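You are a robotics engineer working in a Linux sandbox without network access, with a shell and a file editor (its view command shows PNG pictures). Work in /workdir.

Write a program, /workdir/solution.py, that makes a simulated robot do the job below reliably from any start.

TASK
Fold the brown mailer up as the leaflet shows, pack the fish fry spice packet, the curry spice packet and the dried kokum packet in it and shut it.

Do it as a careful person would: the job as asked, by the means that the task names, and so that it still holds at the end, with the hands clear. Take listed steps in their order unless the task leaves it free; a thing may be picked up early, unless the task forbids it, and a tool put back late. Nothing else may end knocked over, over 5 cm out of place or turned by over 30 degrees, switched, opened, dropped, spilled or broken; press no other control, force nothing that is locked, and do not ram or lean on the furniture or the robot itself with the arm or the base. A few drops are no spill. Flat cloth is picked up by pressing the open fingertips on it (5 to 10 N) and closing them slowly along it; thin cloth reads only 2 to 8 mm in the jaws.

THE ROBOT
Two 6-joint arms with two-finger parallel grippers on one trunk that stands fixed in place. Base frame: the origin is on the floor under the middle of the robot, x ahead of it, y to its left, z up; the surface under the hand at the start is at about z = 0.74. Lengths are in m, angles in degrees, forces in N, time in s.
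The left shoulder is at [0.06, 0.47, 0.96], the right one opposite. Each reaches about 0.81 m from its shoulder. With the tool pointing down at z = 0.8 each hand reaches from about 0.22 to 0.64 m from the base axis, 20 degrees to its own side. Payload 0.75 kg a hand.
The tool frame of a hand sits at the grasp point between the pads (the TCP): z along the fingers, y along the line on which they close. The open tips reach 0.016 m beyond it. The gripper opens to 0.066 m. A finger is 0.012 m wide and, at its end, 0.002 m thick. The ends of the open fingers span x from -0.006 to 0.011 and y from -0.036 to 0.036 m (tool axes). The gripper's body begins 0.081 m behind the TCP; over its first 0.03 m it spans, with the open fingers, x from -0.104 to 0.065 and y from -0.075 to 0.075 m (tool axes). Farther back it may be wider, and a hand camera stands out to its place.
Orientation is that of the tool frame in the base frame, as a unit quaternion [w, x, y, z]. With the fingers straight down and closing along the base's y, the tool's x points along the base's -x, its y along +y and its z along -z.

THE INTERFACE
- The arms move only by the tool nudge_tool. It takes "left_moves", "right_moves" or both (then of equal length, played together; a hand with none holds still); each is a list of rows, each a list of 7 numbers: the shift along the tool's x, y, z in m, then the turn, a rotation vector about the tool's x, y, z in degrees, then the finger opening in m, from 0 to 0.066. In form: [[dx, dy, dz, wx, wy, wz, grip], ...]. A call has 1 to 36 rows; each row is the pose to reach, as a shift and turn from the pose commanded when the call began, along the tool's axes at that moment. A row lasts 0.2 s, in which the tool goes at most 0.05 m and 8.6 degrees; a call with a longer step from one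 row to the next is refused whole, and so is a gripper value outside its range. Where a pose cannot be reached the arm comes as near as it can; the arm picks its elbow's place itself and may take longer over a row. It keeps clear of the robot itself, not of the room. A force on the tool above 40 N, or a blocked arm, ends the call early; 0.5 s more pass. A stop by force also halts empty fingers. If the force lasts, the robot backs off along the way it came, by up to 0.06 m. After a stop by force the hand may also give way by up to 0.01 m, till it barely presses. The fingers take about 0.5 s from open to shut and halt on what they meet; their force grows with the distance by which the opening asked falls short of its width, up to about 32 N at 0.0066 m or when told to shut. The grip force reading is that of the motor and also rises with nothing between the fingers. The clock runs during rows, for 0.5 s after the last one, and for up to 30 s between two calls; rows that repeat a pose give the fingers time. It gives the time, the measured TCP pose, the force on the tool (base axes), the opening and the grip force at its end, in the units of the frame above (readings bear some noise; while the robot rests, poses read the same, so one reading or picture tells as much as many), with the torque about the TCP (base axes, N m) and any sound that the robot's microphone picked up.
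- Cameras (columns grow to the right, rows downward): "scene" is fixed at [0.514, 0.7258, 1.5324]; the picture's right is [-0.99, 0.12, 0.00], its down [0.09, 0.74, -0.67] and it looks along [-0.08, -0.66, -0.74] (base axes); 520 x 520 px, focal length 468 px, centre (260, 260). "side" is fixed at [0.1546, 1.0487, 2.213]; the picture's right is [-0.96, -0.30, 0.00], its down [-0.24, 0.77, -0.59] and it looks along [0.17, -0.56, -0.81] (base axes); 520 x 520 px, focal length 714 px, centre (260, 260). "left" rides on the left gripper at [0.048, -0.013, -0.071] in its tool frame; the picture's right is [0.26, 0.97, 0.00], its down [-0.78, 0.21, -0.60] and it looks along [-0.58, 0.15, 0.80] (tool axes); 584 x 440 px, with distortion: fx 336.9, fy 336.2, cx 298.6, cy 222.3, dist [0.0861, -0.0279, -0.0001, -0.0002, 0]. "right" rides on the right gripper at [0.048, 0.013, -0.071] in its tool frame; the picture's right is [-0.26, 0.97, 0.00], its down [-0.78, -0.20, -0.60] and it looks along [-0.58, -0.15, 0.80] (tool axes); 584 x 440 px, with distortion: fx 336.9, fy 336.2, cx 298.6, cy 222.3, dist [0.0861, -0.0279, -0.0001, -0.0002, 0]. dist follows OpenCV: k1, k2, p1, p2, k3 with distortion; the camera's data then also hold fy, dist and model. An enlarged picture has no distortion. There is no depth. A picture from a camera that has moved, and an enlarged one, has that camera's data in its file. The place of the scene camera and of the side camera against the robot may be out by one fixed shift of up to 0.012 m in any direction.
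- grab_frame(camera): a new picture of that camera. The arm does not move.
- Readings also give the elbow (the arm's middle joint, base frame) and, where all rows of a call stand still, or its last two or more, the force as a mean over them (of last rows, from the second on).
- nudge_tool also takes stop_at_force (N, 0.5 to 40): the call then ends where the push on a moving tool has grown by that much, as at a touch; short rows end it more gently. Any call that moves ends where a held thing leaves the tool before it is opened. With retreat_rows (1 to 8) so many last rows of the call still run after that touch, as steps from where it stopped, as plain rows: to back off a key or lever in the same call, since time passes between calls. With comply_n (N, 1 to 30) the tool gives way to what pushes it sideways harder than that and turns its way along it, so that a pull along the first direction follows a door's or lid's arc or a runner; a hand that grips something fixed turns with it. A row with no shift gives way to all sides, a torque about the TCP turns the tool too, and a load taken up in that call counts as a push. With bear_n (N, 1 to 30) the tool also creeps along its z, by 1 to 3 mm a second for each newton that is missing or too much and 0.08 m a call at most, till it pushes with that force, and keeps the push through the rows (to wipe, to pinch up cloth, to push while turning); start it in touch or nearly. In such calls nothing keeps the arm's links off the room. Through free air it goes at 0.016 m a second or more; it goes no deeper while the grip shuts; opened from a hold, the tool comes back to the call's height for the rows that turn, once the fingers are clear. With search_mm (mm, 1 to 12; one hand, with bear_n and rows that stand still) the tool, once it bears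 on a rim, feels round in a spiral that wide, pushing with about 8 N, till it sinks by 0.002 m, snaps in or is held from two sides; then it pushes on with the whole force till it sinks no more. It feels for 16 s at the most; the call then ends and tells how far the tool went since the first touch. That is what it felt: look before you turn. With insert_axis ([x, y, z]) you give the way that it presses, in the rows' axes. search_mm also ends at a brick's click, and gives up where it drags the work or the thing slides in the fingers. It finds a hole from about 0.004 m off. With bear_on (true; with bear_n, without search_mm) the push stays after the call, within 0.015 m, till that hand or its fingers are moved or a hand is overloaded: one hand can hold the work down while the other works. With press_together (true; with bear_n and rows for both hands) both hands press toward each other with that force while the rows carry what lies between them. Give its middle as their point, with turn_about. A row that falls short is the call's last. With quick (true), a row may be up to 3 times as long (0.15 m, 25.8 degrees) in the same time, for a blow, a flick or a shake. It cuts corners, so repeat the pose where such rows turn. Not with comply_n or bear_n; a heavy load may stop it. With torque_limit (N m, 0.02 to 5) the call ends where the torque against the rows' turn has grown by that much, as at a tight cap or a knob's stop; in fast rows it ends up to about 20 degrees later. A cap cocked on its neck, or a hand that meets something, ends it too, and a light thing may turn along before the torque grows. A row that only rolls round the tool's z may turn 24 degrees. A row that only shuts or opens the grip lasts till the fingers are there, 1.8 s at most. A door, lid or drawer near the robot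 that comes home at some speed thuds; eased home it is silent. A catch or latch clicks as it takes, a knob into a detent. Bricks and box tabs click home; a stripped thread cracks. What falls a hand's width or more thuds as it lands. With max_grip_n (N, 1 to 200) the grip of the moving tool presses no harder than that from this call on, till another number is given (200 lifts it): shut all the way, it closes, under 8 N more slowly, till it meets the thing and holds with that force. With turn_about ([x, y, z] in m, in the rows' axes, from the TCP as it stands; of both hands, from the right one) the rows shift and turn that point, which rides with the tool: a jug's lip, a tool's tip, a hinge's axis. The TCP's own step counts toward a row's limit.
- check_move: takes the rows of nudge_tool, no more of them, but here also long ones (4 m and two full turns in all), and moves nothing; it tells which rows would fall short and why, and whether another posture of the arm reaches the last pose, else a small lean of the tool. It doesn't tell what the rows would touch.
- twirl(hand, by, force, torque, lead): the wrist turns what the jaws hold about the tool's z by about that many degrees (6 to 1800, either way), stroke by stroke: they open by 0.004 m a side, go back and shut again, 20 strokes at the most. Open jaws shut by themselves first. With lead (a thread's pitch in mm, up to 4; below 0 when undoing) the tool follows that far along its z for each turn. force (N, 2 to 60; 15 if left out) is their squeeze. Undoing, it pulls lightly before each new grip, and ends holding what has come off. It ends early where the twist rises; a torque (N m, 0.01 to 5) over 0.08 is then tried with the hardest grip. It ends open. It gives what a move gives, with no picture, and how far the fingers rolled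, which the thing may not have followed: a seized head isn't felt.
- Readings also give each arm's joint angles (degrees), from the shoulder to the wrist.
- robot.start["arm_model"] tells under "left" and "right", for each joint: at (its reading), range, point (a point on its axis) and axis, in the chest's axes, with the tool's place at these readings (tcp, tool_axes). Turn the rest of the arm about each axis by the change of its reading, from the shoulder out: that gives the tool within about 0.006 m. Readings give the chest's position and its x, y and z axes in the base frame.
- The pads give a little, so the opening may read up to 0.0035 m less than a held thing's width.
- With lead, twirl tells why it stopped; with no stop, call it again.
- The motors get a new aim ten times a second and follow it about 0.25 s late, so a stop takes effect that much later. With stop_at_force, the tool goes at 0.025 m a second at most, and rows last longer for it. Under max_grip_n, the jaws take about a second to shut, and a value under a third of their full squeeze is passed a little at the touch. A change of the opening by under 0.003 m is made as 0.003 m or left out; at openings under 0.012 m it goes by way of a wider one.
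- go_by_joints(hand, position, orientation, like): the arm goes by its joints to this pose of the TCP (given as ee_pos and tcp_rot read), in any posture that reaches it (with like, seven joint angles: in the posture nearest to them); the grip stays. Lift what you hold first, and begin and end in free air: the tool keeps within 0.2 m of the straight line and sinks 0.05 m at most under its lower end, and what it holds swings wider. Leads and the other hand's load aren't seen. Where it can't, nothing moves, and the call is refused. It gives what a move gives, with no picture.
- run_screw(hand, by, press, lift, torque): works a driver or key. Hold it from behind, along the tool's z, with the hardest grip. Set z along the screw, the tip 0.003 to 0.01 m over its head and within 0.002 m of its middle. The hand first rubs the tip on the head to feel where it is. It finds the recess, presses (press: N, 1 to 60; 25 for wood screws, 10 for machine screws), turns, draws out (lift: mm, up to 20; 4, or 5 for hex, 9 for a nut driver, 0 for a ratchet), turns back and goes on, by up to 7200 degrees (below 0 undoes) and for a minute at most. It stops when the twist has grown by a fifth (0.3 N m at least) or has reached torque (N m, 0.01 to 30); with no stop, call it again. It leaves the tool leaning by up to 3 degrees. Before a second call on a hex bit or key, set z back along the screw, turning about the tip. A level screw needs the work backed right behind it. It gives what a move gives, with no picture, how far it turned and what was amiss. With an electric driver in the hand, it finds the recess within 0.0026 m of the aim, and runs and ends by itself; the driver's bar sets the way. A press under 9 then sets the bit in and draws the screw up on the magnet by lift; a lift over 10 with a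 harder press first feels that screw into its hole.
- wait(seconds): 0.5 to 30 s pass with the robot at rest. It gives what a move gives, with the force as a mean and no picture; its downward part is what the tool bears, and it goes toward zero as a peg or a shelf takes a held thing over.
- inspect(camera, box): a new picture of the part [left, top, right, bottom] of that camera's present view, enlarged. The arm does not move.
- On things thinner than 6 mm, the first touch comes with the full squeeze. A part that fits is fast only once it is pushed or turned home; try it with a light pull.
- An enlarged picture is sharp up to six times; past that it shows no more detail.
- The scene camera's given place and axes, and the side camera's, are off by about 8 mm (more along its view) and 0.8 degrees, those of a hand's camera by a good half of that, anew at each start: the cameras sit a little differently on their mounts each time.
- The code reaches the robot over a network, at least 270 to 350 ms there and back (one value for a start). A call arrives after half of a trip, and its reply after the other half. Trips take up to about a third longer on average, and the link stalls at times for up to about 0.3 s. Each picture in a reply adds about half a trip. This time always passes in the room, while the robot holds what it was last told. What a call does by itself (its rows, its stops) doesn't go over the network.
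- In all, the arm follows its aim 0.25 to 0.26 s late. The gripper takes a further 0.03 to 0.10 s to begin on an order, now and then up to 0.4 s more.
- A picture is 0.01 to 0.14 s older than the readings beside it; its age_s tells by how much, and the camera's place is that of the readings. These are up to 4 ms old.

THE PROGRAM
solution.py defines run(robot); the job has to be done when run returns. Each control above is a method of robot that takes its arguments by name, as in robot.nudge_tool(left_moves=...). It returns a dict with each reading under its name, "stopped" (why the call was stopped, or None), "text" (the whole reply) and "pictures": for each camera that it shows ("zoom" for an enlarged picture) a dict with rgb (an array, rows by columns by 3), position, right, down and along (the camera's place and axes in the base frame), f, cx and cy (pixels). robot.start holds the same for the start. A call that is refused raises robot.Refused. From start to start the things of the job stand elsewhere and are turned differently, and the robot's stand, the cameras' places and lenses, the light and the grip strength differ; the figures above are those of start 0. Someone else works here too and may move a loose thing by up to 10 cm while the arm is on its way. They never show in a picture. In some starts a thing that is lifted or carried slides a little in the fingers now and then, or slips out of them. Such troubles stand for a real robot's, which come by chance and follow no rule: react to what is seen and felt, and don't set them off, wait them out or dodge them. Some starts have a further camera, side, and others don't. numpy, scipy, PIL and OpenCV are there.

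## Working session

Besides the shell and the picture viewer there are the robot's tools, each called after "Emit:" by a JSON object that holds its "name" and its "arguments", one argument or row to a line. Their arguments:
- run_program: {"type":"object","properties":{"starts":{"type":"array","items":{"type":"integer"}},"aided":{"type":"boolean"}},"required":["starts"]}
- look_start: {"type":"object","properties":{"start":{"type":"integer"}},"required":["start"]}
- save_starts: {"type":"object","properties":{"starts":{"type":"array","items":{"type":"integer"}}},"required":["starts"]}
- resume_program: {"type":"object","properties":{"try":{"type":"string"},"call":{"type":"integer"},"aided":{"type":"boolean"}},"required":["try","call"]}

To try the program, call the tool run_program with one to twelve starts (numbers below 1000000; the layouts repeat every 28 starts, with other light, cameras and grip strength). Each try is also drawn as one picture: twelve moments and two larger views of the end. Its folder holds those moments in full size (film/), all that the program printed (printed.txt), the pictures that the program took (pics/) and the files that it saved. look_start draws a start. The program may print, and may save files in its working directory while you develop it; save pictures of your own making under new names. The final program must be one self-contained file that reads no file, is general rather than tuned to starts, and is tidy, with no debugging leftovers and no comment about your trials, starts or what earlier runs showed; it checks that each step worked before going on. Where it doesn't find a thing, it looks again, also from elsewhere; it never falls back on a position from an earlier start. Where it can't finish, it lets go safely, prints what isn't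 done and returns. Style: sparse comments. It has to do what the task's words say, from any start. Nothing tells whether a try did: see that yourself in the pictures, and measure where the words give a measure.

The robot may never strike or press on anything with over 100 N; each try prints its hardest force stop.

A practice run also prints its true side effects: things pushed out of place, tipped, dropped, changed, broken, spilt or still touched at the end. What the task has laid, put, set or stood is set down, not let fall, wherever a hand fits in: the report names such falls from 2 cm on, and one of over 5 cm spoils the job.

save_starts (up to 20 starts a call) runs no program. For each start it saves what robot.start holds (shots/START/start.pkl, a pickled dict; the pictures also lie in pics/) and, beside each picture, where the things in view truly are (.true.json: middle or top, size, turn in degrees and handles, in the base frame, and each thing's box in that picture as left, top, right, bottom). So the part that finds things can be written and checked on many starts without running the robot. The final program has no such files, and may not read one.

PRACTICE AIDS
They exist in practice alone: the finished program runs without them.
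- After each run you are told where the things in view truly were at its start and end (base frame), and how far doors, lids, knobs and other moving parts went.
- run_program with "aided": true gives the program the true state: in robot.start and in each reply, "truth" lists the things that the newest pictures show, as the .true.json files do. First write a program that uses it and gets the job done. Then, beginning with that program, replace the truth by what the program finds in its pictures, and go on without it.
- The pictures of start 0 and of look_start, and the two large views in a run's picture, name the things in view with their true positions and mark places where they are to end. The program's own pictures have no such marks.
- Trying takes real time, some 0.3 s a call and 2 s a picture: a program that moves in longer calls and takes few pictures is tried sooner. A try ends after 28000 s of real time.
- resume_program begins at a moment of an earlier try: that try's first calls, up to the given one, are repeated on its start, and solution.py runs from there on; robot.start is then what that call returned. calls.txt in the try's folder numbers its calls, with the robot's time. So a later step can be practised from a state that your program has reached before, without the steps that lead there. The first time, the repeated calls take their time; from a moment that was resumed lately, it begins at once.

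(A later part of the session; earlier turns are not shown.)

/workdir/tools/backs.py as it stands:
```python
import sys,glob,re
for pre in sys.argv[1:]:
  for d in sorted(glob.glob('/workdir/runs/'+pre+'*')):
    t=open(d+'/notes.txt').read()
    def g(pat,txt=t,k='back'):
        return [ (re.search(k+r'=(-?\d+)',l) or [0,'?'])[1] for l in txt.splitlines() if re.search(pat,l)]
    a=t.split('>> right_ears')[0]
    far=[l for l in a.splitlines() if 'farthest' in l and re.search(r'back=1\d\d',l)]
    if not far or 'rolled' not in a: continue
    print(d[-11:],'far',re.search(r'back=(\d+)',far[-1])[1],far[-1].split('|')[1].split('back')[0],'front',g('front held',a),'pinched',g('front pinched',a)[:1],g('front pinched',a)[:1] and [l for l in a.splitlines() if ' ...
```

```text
truly, at the end (base frame, m): brown mailer middle [0.368, 0.241, 0.741], turned -93.0 degrees; fish fry spice packet middle [0.413, -0.238, 0.752], turned 163.0 degrees; brown mailer inside top [0.372, 0.241, 0.743], turned -93.0 degrees; curry spice packet middle [0.38, -0.327, 0.752], turned 156.0 degrees; dried kokum packet middle [0.347, -0.416, 0.752], turned 162.0 degrees; brown mailer left inner wall middle [0.373, 0.338, 0.78], turned to 103.4 degrees (shut 90.0, open 0.0); brown mailer left outer wall middle [0.374, 0.344, 0.778], turned to 90.0 degrees (shut 90.0, open 0.0); brown mailer left wall top middle [0.374, 0.341, 0.815], turned to 76.8 degrees (shut 90.0, open 0.0); brown mailer left front ear middle [0.345, 0.343, 0.777], turned to 89.5 degrees (shut 90.0, open 0.0); brown mailer left back ear middle [0.415, 0.339, 0.782], turned to 89.5 degrees (shut 90.0, open 0.0); brown mailer front wall middle [0.316, 0.244, 0.778], turned to 89.5 degrees (shut 90.0, open 0.0); brown mailer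 back wall middle [0.431, 0.238, 0.776], turned to 70.5 degrees (shut 90.0, open 0.0); brown mailer left lid wing middle [0.487, 0.353, 0.843], turned to 2.5 degrees (shut 90.0, open 0.0); brown mailer right inner wall middle [0.355, 0.023, 0.742], turned to -0.0 degrees (shut 90.0, open 0.0); brown mailer right wall top middle [0.357, 0.062, 0.742], turned to 0.5 degrees (shut 90.0, open 0.0); brown mailer right front ear middle [0.333, 0.145, 0.777], turned to 94.2 degrees (shut 90.0, open 0.0)
truly, parts that move: brown mailer right outer wall turns from 90 (shut) to 0 (open) degrees: -0 at the start, -0.1 to 2.2 on the way, -0 at the end; brown mailer right back ear turns from 90 (shut) to 0 (open) degrees: 0 at the start, -35.9 to 172 on the way, 101 at the end; brown mailer right wall top turns from 90 (shut) to 0 (open) degrees: 0 at the start, -0.2 to 1 on the way, 0.5 at the end; brown mailer right front ear turns from 90 (shut) to 0 (open) degrees: -0 at the start, -12.6 to 172 on the way, 94.2 at the end; brown mailer back wall turns from 90 (shut) to 0 (open) degrees: -0 at the start, -0 to 148.8 on the way, 70.5 at the end; brown mailer right inner wall turns from 90 (shut) to 0 (open) degrees: 0 at the start, 0 to 0.2 on the way, -0 at the end; brown mailer front wall turns from 90 (shut) to 0 (open) degrees: -0 at the start, -0 to 134.6 on the way, 89.5 at the end; brown mailer right lid wing turns from 90 (shut) to 0 (open) degrees: 0 at the start, -19.4 to 0.1 on the way, -5.2 at the end
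TROUBLE a move was cut short
TROUBLE the left side wall does not latch
TROUBLE an ear on the right does not fold in
FAILED Trouble('an ear on the right does not fold in')

start 29: the program ran to its end; ended at 978 s after 459 calls; force stops 1, the hardest at 40 N; side effects: spice mailer right roll is still touched; picture: runs/087_start29/film.png
truly, at the start (base frame, m): brown mailer middle [0.398, 0.211, 0.741], turned -61.0 degrees; fish fry spice packet middle [0.425, -0.15, 0.752], turned -128.0 degrees; brown mailer inside top [0.402, 0.213, 0.743], turned -61.0 degrees; curry spice packet middle [0.497, -0.212, 0.752], turned -135.0 degrees; dried kokum packet middle [0.569, -0.275, 0.752], turned -129.0 degrees; brown mailer front wall middle [0.321, 0.169, 0.741], turned to -0.0 degrees (shut 90.0, open 0.0); brown mailer right front ear middle [0.382, 0.062, 0.741], turned to -0.0 degrees (shut 90.0, open 0.0); brown mailer right outer wall middle [0.466, 0.089, 0.741], turned to -0.0 degrees (shut 90.0, open 0.0); brown mailer left front ear middle [0.263, 0.277, 0.741], turned to -0.0 degrees (shut 90.0, open 0.0); brown mailer right wall top middle [0.485, 0.054, 0.741], turned to 0.0 degrees (shut 90.0, open 0.0); narrow parcel tray middle [0.497, -0.212, 0.745], turned -131.0 degrees; brown mailer back wall middle [0.476, 0.254, 0.741], turned to -0.0 degrees (shut 90.0, open 0.0); brown mailer left outer wall middle [0.331, 0.334, 0.741], turned to -0.0 degrees (shut 90.0, open 0.0); brown mailer right back ear middle [0.533, 0.146, 0.741], turned to 0.0 degrees (shut 90.0, open 0.0); brown mailer right inner wall middle [0.504, 0.02, 0.741], turned to 0.0 degrees (shut 90.0, open 0.0); brown mailer left wall top middle [0.312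, 0.369, 0.741], turned to 0.0 degrees (shut 90.0, open 0.0)
truly, at the end (base frame, m): brown mailer middle [0.321, 0.112, 0.741], turned -87.0 degrees; fish fry spice packet middle [0.322, 0.115, 0.751], turned -85.0 degrees; brown mailer inside top [0.325, 0.112, 0.743], turned -87.0 degrees; curry spice packet middle [0.321, 0.111, 0.767], turned -86.0 degrees; dried kokum packet middle [0.32, 0.115, 0.783], turned -87.0 degrees; brown mailer right wall top middle [0.326, 0.011, 0.814], turned to 90.8 degrees (shut 90.0, open 0.0); brown mailer right inner wall middle [0.326, 0.015, 0.779], turned to 88.6 degrees (shut 90.0, open 0.0); brown mailer right outer wall middle [0.327, 0.008, 0.778], turned to 89.6 degrees (shut 90.0, open 0.0); brown mailer right front ear middle [0.298, 0.01, 0.777], turned to 89.4 degrees (shut 90.0, open 0.0); brown mailer right back ear middle [0.37, 0.014, 0.783], turned to 89.8 degrees (shut 90.0, open 0.0); brown mailer front wall middle [0.269, 0.109, 0.778], turned to 89.6 degrees (shut 90.0, open 0.0); brown mailer right lid wing middle [0.421, -0.002, 0.856], turned to -4.5 degrees (shut 90.0, open 0.0); brown mailer back wall middle [0.386, 0.115, 0.775], turned to 67.3 degrees (shut 90.0, open 0.0); brown mailer left wall top middle [0.315, 0.212, 0.815], turned to 89.9 degrees (shut 90.0, open 0.0); brown mailer lid middle [0.413, 0.117, 0.857], turned to 8.2 degrees (shut 90.0, open 0.0); brown mailer left lid wing middle [0.407, 0.235, 0.856], turned to -3.2 degrees (shut 90.0, open 0.0)
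truly, parts that move: brown mailer front wall turns from 90 (shut) to 0 (open) degrees: -0 at the start, -0 to 137.8 on the way, 89.6 at the end; brown mailer right front ear turns from 90 (shut) to 0 (open) degrees: -0 at the start, -7.4 to 172 on the way, 89.4 at the end; brown mailer right outer wall turns from 90 (shut) to 0 (open) degrees: -0 at the start, -0 to 90.4 on the way, 89.6 at the end; brown mailer left front ear turns from 90 (shut) to 0 (open) degrees: -0 at the start, -6.5 to 172 on the way, 89.5 at the end; brown mailer right wall top turns from 90 (shut) to 0 (open) degrees: 0 at the start, -0.2 to 90.8 on the way, 90.8 at the end; brown mailer back wall turns from 90 (shut) to 0 (open) degrees: -0 at the start, -0 to 149.4 on the way, 67.3 at the end; brown mailer left outer wall turns from 90 (shut) to 0 (open) degrees: -0 at the start, -0 to 90.4 on the way, 89.6 at the end; brown mailer right back ear turns from 90 (shut) to 0 (open) degrees: 0 at the start, -39.7 to 172 on the way, 89.8 at the end
TROUBLE a move was cut short
TROUBLE the left side wall does not latch
TROUBLE the tuck flap does not stay bent
FAILED Trouble('the tuck flap does not stay bent')

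start 31: the program ran to its end; ended at 732 s after 372 calls; force stops 1, the hardest at 40 N; side effects: none; picture: runs/087_start31/film.png
truly, at the start (base frame, m): brown mailer middle [0.4, 0.159, 0.741], turned -69.0 degrees; fish fry spice packet middle [0.419, -0.285, 0.752], turned -94.0 degrees; brown mailer inside top [0.404, 0.16, 0.743], turned -69.0 degrees; curry spice packet middle [0.513, -0.296, 0.752], turned -101.0 degrees; dried kokum packet middle [0.607, -0.308, 0.752], turned -95.0 degrees; brown mailer front wall middle [0.318, 0.127, 0.741], turned to -0.0 degrees (shut 90.0, open 0.0); brown mailer right front ear middle [0.364, 0.013, 0.741], turned to -0.0 degrees (shut 90.0, open 0.0); brown mailer right outer wall middle [0.451, 0.028, 0.741], turned to -0.0 degrees (shut 90.0, open 0.0); brown mailer right wall top middle [0.465, -0.009, 0.741], turned to 0.0 degrees (shut 90.0, open 0.0); brown mailer left front ear middle [0.275, 0.242, 0.741], turned to -0.0 degrees (shut 90.0, open 0.0); brown mailer back wall middle [0.482, 0.191, 0.741], turned to -0.0 degrees (shut 90.0, open 0.0); narrow parcel tray middle [0.513, -0.296, 0.745], turned -97.0 degrees; brown mailer right inner wall middle [0.479, -0.045, 0.741], turned to 0.0 degrees (shut 90.0, open 0.0); brown mailer right back ear middle [0.525, 0.076, 0.741], turned to 0.0 degrees (shut 90.0, open 0.0); brown mailer left outer wall middle [0.349, 0.289, 0.741], turned to -0.0 degrees (shut 90.0, open 0.0); brown mailer left back ear middle [0.436, 0.304, 0.741], turned to 0.0 degrees (shut 90.0, open 0.0)
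truly, at the end (base frame, m): brown mailer middle [0.322, 0.116, 0.741], turned -86.0 degrees; fish fry spice packet middle [0.322, 0.119, 0.751], turned -84.0 degrees; brown mailer inside top [0.326, 0.117, 0.743], turned -86.0 degrees; curry spice packet middle [0.323, 0.113, 0.767], turned -86.0 degrees; dried kokum packet middle [0.323, 0.118, 0.783], turned -86.0 degrees; brown mailer left wall top middle [0.314, 0.216, 0.814], turned to 92.1 degrees (shut 90.0, open 0.0); brown mailer left outer wall middle [0.314, 0.22, 0.778], turned to 89.6 degrees (shut 90.0, open 0.0); brown mailer left lid wing middle [0.318, 0.207, 0.786], turned to 92.9 degrees (shut 90.0, open 0.0); brown mailer left inner wall middle [0.315, 0.212, 0.779], turned to 87.3 degrees (shut 90.0, open 0.0); brown mailer left front ear middle [0.285, 0.214, 0.777], turned to 89.5 degrees (shut 90.0, open 0.0); brown mailer left back ear middle [0.342, 0.218, 0.776], turned to 89.5 degrees (shut 90.0, open 0.0); brown mailer right wall top middle [0.329, 0.016, 0.814], turned to 93.7 degrees (shut 90.0, open 0.0); brown mailer right outer wall middle [0.329, 0.013, 0.778], turned to 89.6 degrees (shut 90.0, open 0.0); brown mailer right front ear middle [0.3, 0.014, 0.777], turned to 89.5 degrees (shut 90.0, open 0.0); brown mailer lid middle [0.322, 0.116, 0.812], turned to 91.5 degrees (shut 90.0, open 0.0); brown mailer right inner wall middle [0.329, 0.02, 0.778], turned to 85.8 degrees (shut 90.0, open 0.0)
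truly, parts that move: brown mailer front wall turns from 90 (shut) to 0 (open) degrees: -0 at the start, -0 to 139 on the way, 89.3 at the end; brown mailer right front ear turns from 90 (shut) to 0 (open) degrees: -0 at the start, -8.2 to 172 on the way, 89.5 at the end; brown mailer right outer wall turns from 90 (shut) to 0 (open) degrees: -0 at the start, -0.1 to 90.4 on the way, 89.6 at the end; brown mailer right wall top turns from 90 (shut) to 0 (open) degrees: 0 at the start, -0.3 to 99.1 on the way, 93.7 at the end; brown mailer left front ear turns from 90 (shut) to 0 (open) degrees: -0 at the start, -10 to 172 on the way, 89.5 at the end; brown mailer back wall turns from 90 (shut) to 0 (open) degrees: -0 at the start, -0 to 148.7 on the way, 91 at the end; brown mailer right inner wall turns from 90 (shut) to 0 (open) degrees: 0 at the start, 0 to 110.1 on the way, 85.8 at the end; brown mailer right back ear turns from 90 (shut) to 0 (open) degrees: 0 at the start, -36.5 to 172 on the way, 89.5 at the end
TROUBLE a move was cut short

start 32: the program ran to its end; ended at 958 s after 468 calls; force stops 1, the hardest at 41 N; side effects: spice mailer right roll is still touched; picture: runs/087_start32/film.png
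truly, at the start (base frame, m): brown mailer middle [0.293, 0.215, 0.741], turned -60.0 degrees; fish fry spice packet middle [0.44, -0.294, 0.752], turned 39.0 degrees; brown mailer inside top [0.296, 0.217, 0.743], turned -60.0 degrees; curry spice packet middle [0.384, -0.217, 0.752], turned 32.0 degrees; dried kokum packet middle [0.328, -0.141, 0.752], turned 38.0 degrees; narrow parcel tray middle [0.384, -0.217, 0.745], turned 36.0 degrees; brown mailer right front ear middle [0.279, 0.066, 0.741], turned to -0.0 degrees (shut 90.0, open 0.0); brown mailer right inner wall middle [0.402, 0.026, 0.741], turned to 0.0 degrees (shut 90.0, open 0.0); brown mailer front wall middle [0.217, 0.172, 0.741], turned to -0.0 degrees (shut 90.0, open 0.0); brown mailer right outer wall middle [0.362, 0.094, 0.741], turned to -0.0 degrees (shut 90.0, open 0.0); brown mailer right wall top middle [0.382, 0.059, 0.741], turned to 0.0 degrees (shut 90.0, open 0.0); brown mailer right back ear middle [0.429, 0.152, 0.741], turned to 0.0 degrees (shut 90.0, open 0.0); brown mailer back wall middle [0.369, 0.259, 0.741], turned to -0.0 degrees (shut 90.0, open 0.0); brown mailer left front ear middle [0.156, 0.279, 0.741], turned to -0.0 degrees (shut 90.0, open 0.0); brown mailer left outer wall middle [0.223, 0.337, 0.741], turned to -0.0 degrees (shut 90.0, open 0.0); brown mailer right lid wing middle [0.502, 0.199, 0.741], turned to 0.0 degrees (shut 90.0, open 0.0)
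truly, at the end (base frame, m): brown mailer middle [0.312, 0.114, 0.742], turned -82.0 degrees; fish fry spice packet middle [0.313, 0.115, 0.751], turned 96.0 degrees; brown mailer inside top [0.316, 0.114, 0.743], turned -82.0 degrees; curry spice packet middle [0.311, 0.111, 0.767], turned 97.0 degrees; dried kokum packet middle [0.312, 0.115, 0.783], turned 98.0 degrees; brown mailer right wall top middle [0.326, 0.014, 0.814], turned to 90.1 degrees (shut 90.0, open 0.0); brown mailer right inner wall middle [0.325, 0.018, 0.779], turned to 89.3 degrees (shut 90.0, open 0.0); brown mailer right outer wall middle [0.326, 0.011, 0.778], turned to 89.5 degrees (shut 90.0, open 0.0); brown mailer right back ear middle [0.369, 0.02, 0.783], turned to 89.4 degrees (shut 90.0, open 0.0); brown mailer right front ear middle [0.297, 0.011, 0.777], turned to 89.4 degrees (shut 90.0, open 0.0); brown mailer right lid wing middle [0.421, 0.008, 0.856], turned to -5.8 degrees (shut 90.0, open 0.0); brown mailer back wall middle [0.377, 0.122, 0.776], turned to 67.9 degrees (shut 90.0, open 0.0); brown mailer front wall middle [0.261, 0.107, 0.778], turned to 89.6 degrees (shut 90.0, open 0.0); brown mailer lid middle [0.403, 0.126, 0.858], turned to 8.2 degrees (shut 90.0, open 0.0); brown mailer left wall top middle [0.299, 0.213, 0.815], turned to 85.2 degrees (shut 90.0, open 0.0); brown mailer tuck flap middle [0.386, 0.123, 0.923], turned to 72.8 degrees (shut 90.0, open 0.0)
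truly, parts that move: brown mailer right front ear turns from 90 (shut) to 0 (open) degrees: -0 at the start, -17.4 to 172 on the way, 89.4 at the end; brown mailer right inner wall turns from 90 (shut) to 0 (open) degrees: 0 at the start, 0 to 111.3 on the way, 89.3 at the end; brown mailer front wall turns from 90 (shut) to 0 (open) degrees: -0 at the start, -0 to 135 on the way, 89.6 at the end; brown mailer right outer wall turns from 90 (shut) to 0 (open) degrees: -0 at the start, -0.3 to 90.4 on the way, 89.5 at the end; brown mailer right wall top turns from 90 (shut) to 0 (open) degrees: 0 at the start, -0.1 to 90.1 on the way, 90.1 at the end; brown mailer right back ear turns from 90 (shut) to 0 (open) degrees: 0 at the start, -36.7 to 172 on the way, 89.4 at the end; brown mailer back wall turns from 90 (shut) to 0 (open) degrees: -0 at the start, -0 to 149 on the way, 67.9 at the end; brown mailer left front ear turns from 90 (shut) to 0 (open) degrees: -0 at the start, -0.9 to 172 on the way, 89.5 at the end
TROUBLE a move was cut short
TROUBLE the left side wall does not latch
TROUBLE the tuck flap does not stay bent
FAILED Trouble('the tuck flap does not stay bent')

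start 36: the program ran to its end; ended at 711 s after 371 calls; force stops 0; side effects: none; picture: runs/087_start36/film.png
truly, at the start (base frame, m): brown mailer middle [0.392, 0.277, 0.741], turned -99.0 degrees; fish fry spice packet middle [0.44, -0.265, 0.752], turned 13.0 degrees; brown mailer inside top [0.396, 0.276, 0.743], turned -99.0 degrees; curry spice packet middle [0.424, -0.172, 0.752], turned 6.0 degrees; dried kokum packet middle [0.407, -0.078, 0.752], turned 12.0 degrees; narrow parcel tray middle [0.424, -0.172, 0.745], turned 10.0 degrees; brown mailer right inner wall middle [0.359, 0.06, 0.741], turned to 0.0 degrees (shut 90.0, open 0.0); brown mailer front wall middle [0.305, 0.29, 0.741], turned to -0.0 degrees (shut 90.0, open 0.0); brown mailer right front ear middle [0.288, 0.168, 0.741], turned to -0.0 degrees (shut 90.0, open 0.0); brown mailer right outer wall middle [0.37, 0.138, 0.741], turned to -0.0 degrees (shut 90.0, open 0.0); brown mailer right wall top middle [0.364, 0.099, 0.741], turned to 0.0 degrees (shut 90.0, open 0.0); brown mailer back wall middle [0.479, 0.263, 0.741], turned to -0.0 degrees (shut 90.0, open 0.0); brown mailer right back ear middle [0.459, 0.142, 0.741], turned to 0.0 degrees (shut 90.0, open 0.0); brown mailer left front ear middle [0.325, 0.411, 0.741], turned to -0.0 degrees (shut 90.0, open 0.0); brown mailer left outer wall middle [0.413, 0.415, 0.741], turned to -0.0 degrees (shut 90.0, open 0.0); brown mailer left back ear middle [0.496, 0.385, 0.741], turned to 0.0 degrees (shut 90.0, open 0.0)
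truly, at the end (base frame, m): brown mailer middle [0.321, 0.113, 0.741], turned -88.0 degrees; fish fry spice packet middle [0.321, 0.116, 0.751], turned 93.0 degrees; brown mailer inside top [0.325, 0.113, 0.743], turned -88.0 degrees; curry spice packet middle [0.321, 0.107, 0.767], turned 92.0 degrees; dried kokum packet middle [0.319, 0.112, 0.783], turned 91.0 degrees; brown mailer left wall top middle [0.318, 0.213, 0.814], turned to 92.1 degrees (shut 90.0, open 0.0); brown mailer left outer wall middle [0.318, 0.216, 0.778], turned to 89.6 degrees (shut 90.0, open 0.0); brown mailer left front ear middle [0.289, 0.212, 0.777], turned to 89.5 degrees (shut 90.0, open 0.0); brown mailer left lid wing middle [0.32, 0.203, 0.786], turned to 94.5 degrees (shut 90.0, open 0.0); brown mailer left inner wall middle [0.318, 0.209, 0.779], turned to 87.4 degrees (shut 90.0, open 0.0); narrow parcel tray middle [0.424, -0.175, 0.745], turned 10.0 degrees; brown mailer left back ear middle [0.346, 0.214, 0.776], turned to 89.5 degrees (shut 90.0, open 0.0); brown mailer right wall top middle [0.323, 0.013, 0.814], turned to 93.7 degrees (shut 90.0, open 0.0); brown mailer right outer wall middle [0.323, 0.009, 0.778], turned to 89.6 degrees (shut 90.0, open 0.0); brown mailer right front ear middle [0.294, 0.012, 0.777], turned to 89.5 degrees (shut 90.0, open 0.0); brown mailer right inner wall middle [0.323, 0.016, 0.778], turned to 85.7 degrees (shut 90.0, open 0.0)
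truly, parts that move: brown mailer right inner wall turns from 90 (shut) to 0 (open) degrees: 0 at the start, 0 to 111.7 on the way, 85.7 at the end; brown mailer front wall turns from 90 (shut) to 0 (open) degrees: -0 at the start, -0 to 138.4 on the way, 89.3 at the end; brown mailer right front ear turns from 90 (shut) to 0 (open) degrees: -0 at the start, -9.9 to 172 on the way, 89.5 at the end; brown mailer right outer wall turns from 90 (shut) to 0 (open) degrees: -0 at the start, -0.3 to 90.3 on the way, 89.6 at the end; brown mailer right wall top turns from 90 (shut) to 0 (open) degrees: 0 at the start, -0.2 to 98.9 on the way, 93.7 at the end; brown mailer back wall turns from 90 (shut) to 0 (open) degrees: -0 at the start, -0 to 150.9 on the way, 91 at the end; brown mailer right back ear turns from 90 (shut) to 0 (open) degrees: 0 at the start, -39.3 to 172 on the way, 89.5 at the end; brown mailer left front ear turns from 90 (shut) to 0 (open) degrees: -0 at the start, -8 to 172 on the way, 89.5 at the end

start 37: the program ran to its end; ended at 728 s after 369 calls; force stops 0; side effects: none; picture: runs/087_start37/film.png
truly, at the start (base frame, m): brown mailer middle [0.328, 0.069, 0.741], turned -105.0 degrees; fish fry spice packet middle [0.421, -0.37, 0.752], turned -52.0 degrees; brown mailer inside top [0.332, 0.068, 0.743], turned -105.0 degrees; curry spice packet middle [0.499, -0.316, 0.752], turned -59.0 degrees; dried kokum packet middle [0.577, -0.261, 0.752], turned -53.0 degrees; brown mailer back wall middle [0.413, 0.046, 0.741], turned to -0.0 degrees (shut 90.0, open 0.0); brown mailer front wall middle [0.244, 0.092, 0.741], turned to -0.0 degrees (shut 90.0, open 0.0); brown mailer left back ear middle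 [0.444, 0.165, 0.741], turned to 0.0 degrees (shut 90.0, open 0.0); brown mailer left outer wall middle [0.365, 0.204, 0.741], turned to -0.0 degrees (shut 90.0, open 0.0); brown mailer right back ear middle [0.379, -0.072, 0.741], turned to 0.0 degrees (shut 90.0, open 0.0); narrow parcel tray middle [0.499, -0.316, 0.745], turned -55.0 degrees; brown mailer right outer wall middle [0.291, -0.066, 0.741], turned to -0.0 degrees (shut 90.0, open 0.0); brown mailer lid middle [0.496, 0.023, 0.741], turned to -0.0 degrees (shut 90.0, open 0.0); brown mailer left front ear middle [0.277, 0.21, 0.741], turned to -0.0 degrees (shut 90.0, open 0.0); brown mailer right front ear middle [0.212, -0.026, 0.741], turned to -0.0 degrees (shut 90.0, open 0.0); brown mailer left wall top middle [0.376, 0.243, 0.741], turned to 0.0 degrees (shut 90.0, open 0.0)
truly, at the end (base frame, m): brown mailer middle [0.324, 0.114, 0.741], turned -89.0 degrees; fish fry spice packet middle [0.323, 0.124, 0.751], turned -88.0 degrees; brown mailer inside top [0.328, 0.114, 0.743], turned -89.0 degrees; curry spice packet middle [0.324, 0.114, 0.767], turned -89.0 degrees; dried kokum packet middle [0.323, 0.114, 0.783], turned -89.0 degrees; brown mailer left wall top middle [0.322, 0.214, 0.814], turned to 91.7 degrees (shut 90.0, open 0.0); brown mailer left outer wall middle [0.322, 0.218, 0.778], turned to 89.6 degrees (shut 90.0, open 0.0); brown mailer left lid wing middle [0.325, 0.204, 0.786], turned to 93.4 degrees (shut 90.0, open 0.0); brown mailer left front ear middle [0.293, 0.214, 0.777], turned to 89.5 degrees (shut 90.0, open 0.0); brown mailer left inner wall middle [0.323, 0.21, 0.779], turned to 87.8 degrees (shut 90.0, open 0.0); brown mailer left back ear middle [0.351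, 0.215, 0.776], turned to 89.5 degrees (shut 90.0, open 0.0); brown mailer right wall top middle [0.326, 0.014, 0.814], turned to 93.5 degrees (shut 90.0, open 0.0); brown mailer right outer wall middle [0.326, 0.011, 0.778], turned to 89.6 degrees (shut 90.0, open 0.0); brown mailer right front ear middle [0.297, 0.013, 0.777], turned to 89.5 degrees (shut 90.0, open 0.0); brown mailer lid middle [0.325, 0.114, 0.812], turned to 91.4 degrees (shut 90.0, open 0.0); brown mailer right inner wall middle [0.326, 0.018, 0.778], turned to 86.0 degrees (shut 90.0, open 0.0)
truly, parts that move: brown mailer back wall turns from 90 (shut) to 0 (open) degrees: -0 at the start, -0 to 150.6 on the way, 91 at the end; brown mailer front wall turns from 90 (shut) to 0 (open) degrees: -0 at the start, -0 to 127.2 on the way, 89.3 at the end; brown mailer left back ear turns from 90 (shut) to 0 (open) degrees: 0 at the start, -35.8 to 172 on the way, 89.5 at the end; brown mailer left outer wall turns from 90 (shut) to 0 (open) degrees: -0 at the start, -0 to 90.4 on the way, 89.6 at the end; brown mailer right back ear turns from 90 (shut) to 0 (open) degrees: 0 at the start, -35.8 to 172 on the way, 89.5 at the end; brown mailer right outer wall turns from 90 (shut) to 0 (open) degrees: -0 at the start, -0 to 90.3 on the way, 89.6 at the end; brown mailer lid turns from 90 (shut) to 0 (open) degrees: -0 at the start, -64.9 to 91.4 on the way, 91.4 at the end; brown mailer left front ear turns from 90 (shut) to 0 (open) degrees: -0 at the start, -0 to 172 on the way, 89.5 at the end

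start 38: the program ran to its end; ended at 880 s after 464 calls; force stops 0; side effects: none; picture: runs/087_start38/film.png
truly, at the start (base frame, m): brown mailer middle [0.337, 0.225, 0.741], turned -73.0 degrees; fish fry spice packet middle [0.3, -0.165, 0.752], turned -81.0 degrees; brown mailer inside top [0.341, 0.226, 0.743], turned -73.0 degrees; curry spice packet middle [0.395, -0.155, 0.752], turned -88.0 degrees; dried kokum packet middle [0.489, -0.146, 0.752], turned -82.0 degrees; narrow parcel tray middle [0.395, -0.155, 0.745], turned -84.0 degrees; brown mailer back wall middle [0.422, 0.25, 0.741], turned to -0.0 degrees (shut 90.0, open 0.0); brown mailer front wall middle [0.253, 0.199, 0.741], turned to -0.0 degrees (shut 90.0, open 0.0); brown mailer right back ear middle [0.456, 0.132, 0.741], turned to 0.0 degrees (shut 90.0, open 0.0); brown mailer right outer wall middle [0.378, 0.091, 0.741], turned to -0.0 degrees (shut 90.0, open 0.0); brown mailer right inner wall middle [0.401, 0.015, 0.741], turned to 0.0 degrees (shut 90.0, open 0.0); brown mailer right front ear middle [0.29, 0.082, 0.741], turned to -0.0 degrees (shut 90.0, open 0.0); brown mailer lid middle [0.504, 0.276, 0.741], turned to -0.0 degrees (shut 90.0, open 0.0); brown mailer left back ear middle [0.384, 0.367, 0.741], turned to 0.0 degrees (shut 90.0, open 0.0); brown mailer left outer wall middle [0.296, 0.358, 0.741], turned to -0.0 degrees (shut 90.0, open 0.0); brown mailer right wall top middle [0.39, 0.053, 0.741], turned to 0.0 degrees (shut 90.0, open 0.0)
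truly, at the end (base frame, m): brown mailer middle [0.295, 0.129, 0.741], turned -103.0 degrees; fish fry spice packet middle [0.299, 0.13, 0.751], turned -99.0 degrees; brown mailer inside top [0.299, 0.128, 0.743], turned -103.0 degrees; curry spice packet middle [0.299, 0.123, 0.767], turned -102.0 degrees; dried kokum packet middle [0.298, 0.122, 0.783], turned -101.0 degrees; brown mailer left wall top middle [0.318, 0.227, 0.814], turned to 90.4 degrees (shut 90.0, open 0.0); brown mailer left front ear middle [0.29, 0.233, 0.777], turned to 89.5 degrees (shut 90.0, open 0.0); brown mailer left outer wall middle [0.319, 0.23, 0.778], turned to 89.6 degrees (shut 90.0, open 0.0); brown mailer left lid wing middle [0.318, 0.217, 0.786], turned to 93.1 degrees (shut 90.0, open 0.0); brown mailer left inner wall middle [0.317, 0.223, 0.779], turned to 89.0 degrees (shut 90.0, open 0.0); brown mailer left back ear middle [0.345, 0.22, 0.776], turned to 89.5 degrees (shut 90.0, open 0.0); narrow parcel tray middle [0.395, -0.155, 0.745], turned -84.0 degrees; brown mailer lid middle [0.295, 0.129, 0.812], turned to 91.3 degrees (shut 90.0, open 0.0); brown mailer right wall top middle [0.272, 0.031, 0.814], turned to 93.0 degrees (shut 90.0, open 0.0); brown mailer front wall middle [0.245, 0.141, 0.778], turned to 89.3 degrees (shut 90.0, open 0.0); brown mailer tuck flap middle [0.247, 0.14, 0.777], turned to 88.3 degrees (shut 90.0, open 0.0)
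truly, parts that move: brown mailer back wall turns from 90 (shut) to 0 (open) degrees: -0 at the start, -0 to 150.6 on the way, 91 at the end; brown mailer front wall turns from 90 (shut) to 0 (open) degrees: -0 at the start, -0 to 134.7 on the way, 89.3 at the end; brown mailer right back ear turns from 90 (shut) to 0 (open) degrees: 0 at the start, -36.5 to 172 on the way, 89.5 at the end; brown mailer right outer wall turns from 90 (shut) to 0 (open) degrees: -0 at the start, -0.1 to 90.3 on the way, 89.6 at the end; brown mailer right inner wall turns from 90 (shut) to 0 (open) degrees: 0 at the start, 0 to 110.4 on the way, 86.4 at the end; brown mailer right front ear turns from 90 (shut) to 0 (open) degrees: -0 at the start, -13.9 to 172 on the way, 89.5 at the end; brown mailer lid turns from 90 (shut) to 0 (open) degrees: -0 at the start, -63.6 to 91.4 on the way, 91.3 at the end; brown mailer left back ear turns from 90 (shut) to 0 (open) degrees: 0 at the start, -36.5 to 172 on the way, 89.5 at the end
TROUBLE a flap stays flat on the table
TROUBLE a flap stays flat on the table
```

```bash
cd /workdir && ./sm 087; python3 tools/backs.py 087 | cut -c1-200
```

```text
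087_start13 ('end', 1020) left_latch:213 trouble1:14 hold_front1:13 left_side1:11 left_latch1:91 right_ears:57 pack:106 left_wing:29
     TROUBLE the left side wall does not latch [('left_latch', 1280), ('latch', 1262)]
087_start29 ('fold_tuck', 864) trouble1:18 front_wall1:86 hold_front1:9 left_ears1:27 left_side1:30 left_latch1:222 trouble2:15 hold_front2:14 left_side2:12 left_latch2:68
     TROUBLE a move was cut short [('back_wall', 1050), ('set_back', 1036), ('lead', 1009), ('play', 289)]
     TROUBLE the left side wall does not latch [('left_latch', 1280), ('latch', 1262)]
     TROUBLE the tuck flap does not stay bent [('fold_tuck', 1540)]
     FAILED Trouble('the tuck flap does not stay bent') [('fold_tuck', 1540)]
087_start31 ('end', 731) trouble1:17 front_wall1:79 left_ears1:26 left_side1:29 left_latch1:65 right_ears:57 left_wing:29
     TROUBLE a move was cut short [('back_wall', 1050), ('set_back', 1036), ('lead', 1009), ('play', 289)]
087_start32 ('fold_tuck', 834) trouble1:17 front_wall1:81 left_ears1:26 left_side1:29 left_latch1:216 trouble2:14 hold_front2:13 left_side2:12 left_latch2:65
     TROUBLE a move was cut short [('back_wall', 1050), ('set_back', 1036), ('lead', 1009), ('play', 289)]
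     TROUBLE the left side wall does not latch [('left_latch', 1280), ('latch', 1262)]
     TROUBLE the tuck flap does not stay bent [('fold_tuck', 1540)]
     FAILED Trouble('the tuck flap does not stay bent') [('fold_tuck', 1540)]
087_start36 ('end', 710) back_wall:163 right_ears:56 left_wing:30
087_start37 ('end', 728) front_wall:96 right_ears:57 left_wing:29
087_start38 ('end', 880) trouble1:16 back_wall1:76 trouble2:15 back_wall2:102 front_wall2:79 hold_front2:9 left_ears2:25 left_side2:29 left_latch2:34 right_ears:57 left_wing:28 right_wing:73
     TROUBLE a flap stays flat on the table [('back_wall', 1048), ('raise_back', 1022), ('lift_flap', 976)]
     TROUBLE a flap stays flat on the table [('back_wall', 1048), ('raise_back', 1022), ('lift_flap', 976)]
087_start43 ('end', 751) trouble1:14 right_ears1:43 right_flap1:22 right_side1:32 right_latch1:29 left_wing:30 right_wing:66
     TROUBLE the right hand cannot reach [0.46 0.12 0.77] [('right_ears', 1347), ('fold_ears', 1163), ('fold_in', 1148), ('rows', 196), ('command', 174), ('nearest', 155)]
087_start47 ('right_ears', 592) trouble1:17 front_wall1:80 left_ears1:26 left_side1:28 left_latch1:185 trouble2:14 hold_front2:13 left_side2:12 left_latch2:64
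     TROUBLE a move was cut short [('back_wall', 1050), ('set_back', 1036), ('lead', 1009), ('play', 289)]
     TROUBLE the left side wall does not latch [('left_latch', 1280), ('latch', 1262)]
     TROUBLE an ear on the right does not fold in [('right_ears', 1347), ('fold_ears', 1168)]
     FAILED Trouble('an ear on the right does not fold in') [('right_ears', 1347), ('fold_ears', 1168)]
087_start48 ('end', 738) right_ears:57 left_wing:29 right_wing:72
087_start53 ('end', 860) back_wall:149 front_wall:168 pack:116 left_wing:30 right_wing:73
087_start6 ('right_flap2', 605) front_wall:99 right_flap:69 trouble1:15 right_ears1:18 right_flap1:65 trouble2:16 right_ears2:18
     TROUBLE the right flap stays flat on the table [('right_flap', 1355)]
     TROUBLE the right flap stays flat on the table [('right_flap', 1355)]
     TROUBLE the right flap stays flat on the table [('right_flap', 1355)]
     FAILED Trouble('the right flap stays flat on the table') [('right_flap', 1355)]
087_start13 far 151  379 236 -1 0/0  front ['78'] pinched ['76']  393 228 0 -6/0 ear ['83'] roll ['82'] press ['82', '82', '81', '81', '80', '80']
087_start36 far 151  377 241 -1 0/0  front ['80'] pinched ['78']  392 235 0 -8/1 ear ['83'] roll ['82'] press ['82']
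087_start37 far 151  393 232 -1 1/0  front ['79'] pinched ['76']  409 220 0 -6/0 ear ['83'] roll ['83'] press ['83', '87']
087_start38 far 151  394 236 -1 -1/0  front ['79'] pinched ['77']  403 229 0 -9/0 ear ['83'] roll ['83'] press ['83', '87']
087_start43 far 151  384 233 -1 2/0  front ['79'] pinched ['78']  396 228 0 -4/0 ear ['?'] roll ['83'] press ['83', '86']
087_start48 far 150  388 237 -1 -3/0  front ['77'] pinched ['76']  401 227 0 -9/1 ear ['82'] roll ['80'] press ['81', '81']
087_start53 far 151  386 234 -1 -3/0  front ['78', '76'] pinched ['74']  387 234 0 -5/0 ear ['83'] roll ['82'] press ['82']
/087_start6 far 151  396 241 -1 -4/0  front ['79'] pinched ['75']  396 238 0 -6/0 ear ['83'] roll ['83'] press ['83', '87']
```

```bash
cd /workdir && for s in 48 53 38 43 37; do echo == $s; sed -n '/>> right_wing/,/>> shut/p' runs/087_start$s/log.txt | ./sn /dev/stdin 150 | head -14 | tail -11; done
```

```text
== 48
322 637s l [279 112 836] [-1 -1  3] F [0 0 2] w0.0  | 325 104 -1 3/0 lwing=94 tuck=75
323 638s l [280 114 826] [0 1 2] F [ 0  1 19] w0.0  | 325 104 -1 3/0 lwing=94 tuck=75
324 640s l [279 114 826] [-1  1  0] F [ 2 -2  5] w0.0  | 325 104 -1 3/0 lwing=94 tuck=75
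325 641s r [258 -79 923] [-1 -1 -2] F [ 1  3 -1] w65.9  | 325 104 -1 3/0 lwing=94 tuck=75
## 326 look r 91/m70 1 4 0.3 tuck=75(75) lwing=93(94) rwing=-8
## hold off [1. 4. 5.]
327 645s r [421 -74 898] [0 0 0] F [-4 -2  1] w0.0  | 324 104 -1 3/0 lwing=94 rwing=-7 tuck=75
328 650s r [367  26 874] [-1  0  0] F [-3 -3  1] w32.8  | 298 113 -1 -13/0 lid=2 lwing=94 rwing=2 tuck=75
329 652s r [374  26 876] [0 2 2] F [-2 -3  0] w0.0  | 298 113 -1 -13/0 lid=2 lwing=94 rwing=2 tuck=75
## 329 flap pinched 0.0 | 298 113 -1 -13/0 lid=2 lwing=94 rwing=2 tuck=75
330 654s r [366 -47 893] [-1  0  0] F [ 3  3 -2] w55.4  | 296 113 -1 -14/0 lid=2 lwing=94 rwing=2 tuck=75
== 53
382 757s l [278 109 833] [-4  1  1] F [1 0 1] w0.0  | 329 98 -1 5/0 lwing=94 tuck=74
383 758s l [281 108 830] [-1  0  6] F [-2  4 20] w0.0  | 329 98 -1 5/0 lwing=94 tuck=74
384 760s l [280 108 831] [-2  0  2] F [ 2 -1  6] w0.0  | 329 98 -1 5/0 lwing=94 tuck=74
385 760s l [279 109 831] [-3  1  0] F [ 1 -2  6] w0.0  | 329 99 0 5/0 lwing=94 tuck=74
386 762s r [266 -84 925] [-1  0  0] F [ 1  3 -1] w66.1  | 328 99 -1 5/0 lwing=94 tuck=74
## 387 look r 99/m85 2 5 1.0 lid=4(1) tuck=75(74) lwing=93(94)? 
## hold off [-2.  5.  9.]
388 766s r [435 -75 900] [ 2 -2  1] F [-4 -2  0] w0.0  | 328 99 -1 5/0 lwing=94 tuck=74
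389 771s r [375  25 873] [-1  0  0] F [-2 -3  1] w33.3  | 302 110 -1 -11/0 lid=3 lwing=94 rwing=2 tuck=74
390 773s r [382  22 875] [0 0 1] F [-2 -3  1] w0.0  | 302 110 -1 -11/0 lid=3 lwing=94 rwing=2 tuck=74
## 390 flap pinched 0.0 | 302 110 -1 -11/0 lid=3 lwing=94 rwing=2 tuck=74
== 38
412 778s l [278 116 833] [-2  0  1] F [0 0 1] w0.0  | 327 107 -1 1/0 lwing=94 tuck=75
413 779s l [278 118 823] [-1  2 -1] F [ 1  2 13] w0.0  | 326 108 -1 1/0 lwing=93 tuck=75
414 781s r [255 -74 923] [ 1  0 -2] F [ 1  4 -2] w65.9  | 326 108 0 1/0 lwing=93 tuck=75
## 415 look r 96/m85 -0 5 0.7 tuck=77(75) lwing=93(93)? rwing=-9
## hold off [-0.  2.  1.]
416 785s r [419 -70 900] [2 1 2] F [-3 -2  1] w0.0  | 325 108 0 1/1 lwing=93 rwing=-9
417 789s r [368  30 875] [2 0 2] F [-2 -4  1] w32.6  | 304 123 -1 -10/0 lid=3 rwing=13 tuck=74
418 791s r [374  27 874] [1 0 0] F [-2 -2  0] w0.0  | 304 123 -1 -10/0 lid=3 rwing=13
## 418 flap pinched 0.0 | 304 123 -1 -10/0 lid=3 rwing=13
419 794s r [362 -46 892] [-1 -2 -1] F [ 3  3 -3] w55.2  | 301 123 -1 -12/0 lid=3 rwing=13
## 419 flap free | 301 123 -1 -12/0 lid=3 rwing=13
== 43
334 655s l [276 116 832] [-4  2  0] F [0 1 1] w0.0  | 331 108 -1 2/0 lwing=94 tuck=76
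335 656s l [276 113 827] [-4 -1  3] F [ 0 -2 19] w0.0  | 331 108 -1 2/0 lwing=94 tuck=76
336 657s l [275 113 827] [-5 -1  0] F [ 1 -2  5] w0.0  | 331 109 -1 1/0 lwing=94 tuck=76
337 659s r [260 -77 924] [-1  0 -1] F [ 1  3 -1] w65.9  | 331 109 -1 1/0 lwing=94 tuck=76
## 338 look r 100/m80 1 4 1.7 tuck=80(76) lwing=91(94) rwing=-6
## hold off [-9. -1.  6.]
339 663s r [430 -72 897] [ 1 -2  0] F [-3 -2  1] w0.0  | 331 109 -1 1/0 lwing=94 rwing=-7 tuck=76
340 667s r [379  27 873] [ 3 -4 -1] F [-2 -4  1] w32.6  | 332 122 -1 5/0 lid=-3 rwing=102 tuck=76
341 670s r [386  25 875] [ 3 -3  1] F [-3 -4  1] w0.0  | 331 125 -1 7/0 lid=5 rwing=60 tuck=76
## 341 flap pinched 0.0 | 331 125 -1 7/0 lid=5 rwing=60 tuck=76
342 672s r [375 -43 893] [ 1  0 -1] F [ 2  2 -2] w54.7  | 331 124 -1 7/0 lid=2 rwing=55 tuck=76
== 37
337 669s l [277 120 832] [0 2 0] F [ 1 -1  0] w0.0  | 330 108 -1 1/0 lwing=94 tuck=75
338 670s l [276 120 826] [0 2 1] F [ 0  2 16] w0.0  | 330 108 -1 1/0 lwing=94 tuck=75
339 672s r [248 -72 925] [0 0 0] F [ 1  3 -1] w66.0  | 330 108 -1 1/0 lwing=94 tuck=75
## 340 look r 84/m75 -3 3 0.2 tuck=77(75) lwing=91(94) rwing=-6
## hold off [-2.  5.  4.]
341 676s r [417 -75 899] [-1  0  1] F [-3 -2  1] w0.0  | 330 108 -1 1/0 lwing=94 rwing=-7 tuck=75
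342 680s r [370  26 873] [ 2 -1 -1] F [-3 -5  2] w33.3  | 330 108 -1 1/0 lid=-6 rwing=131 tuck=75
343 683s r [372  27 875] [-4  2  1] F [-3 -2  0] w5.0  | 329 108 0 1/1 lid=3 rwing=172 tuck=75
## 343 flap pinched 5.0 | 329 108 0 1/1 lid=3 rwing=172 tuck=75
344 685s r [364 -46 894] [-1  0  0] F [ 3  3 -2] w54.6  | 329 108 0 1/0 lwing=94 rwing=94 tuck=75
## 344 flap free | 329 108 0 1/0 lwing=94 rwing=94 tuck=75
```

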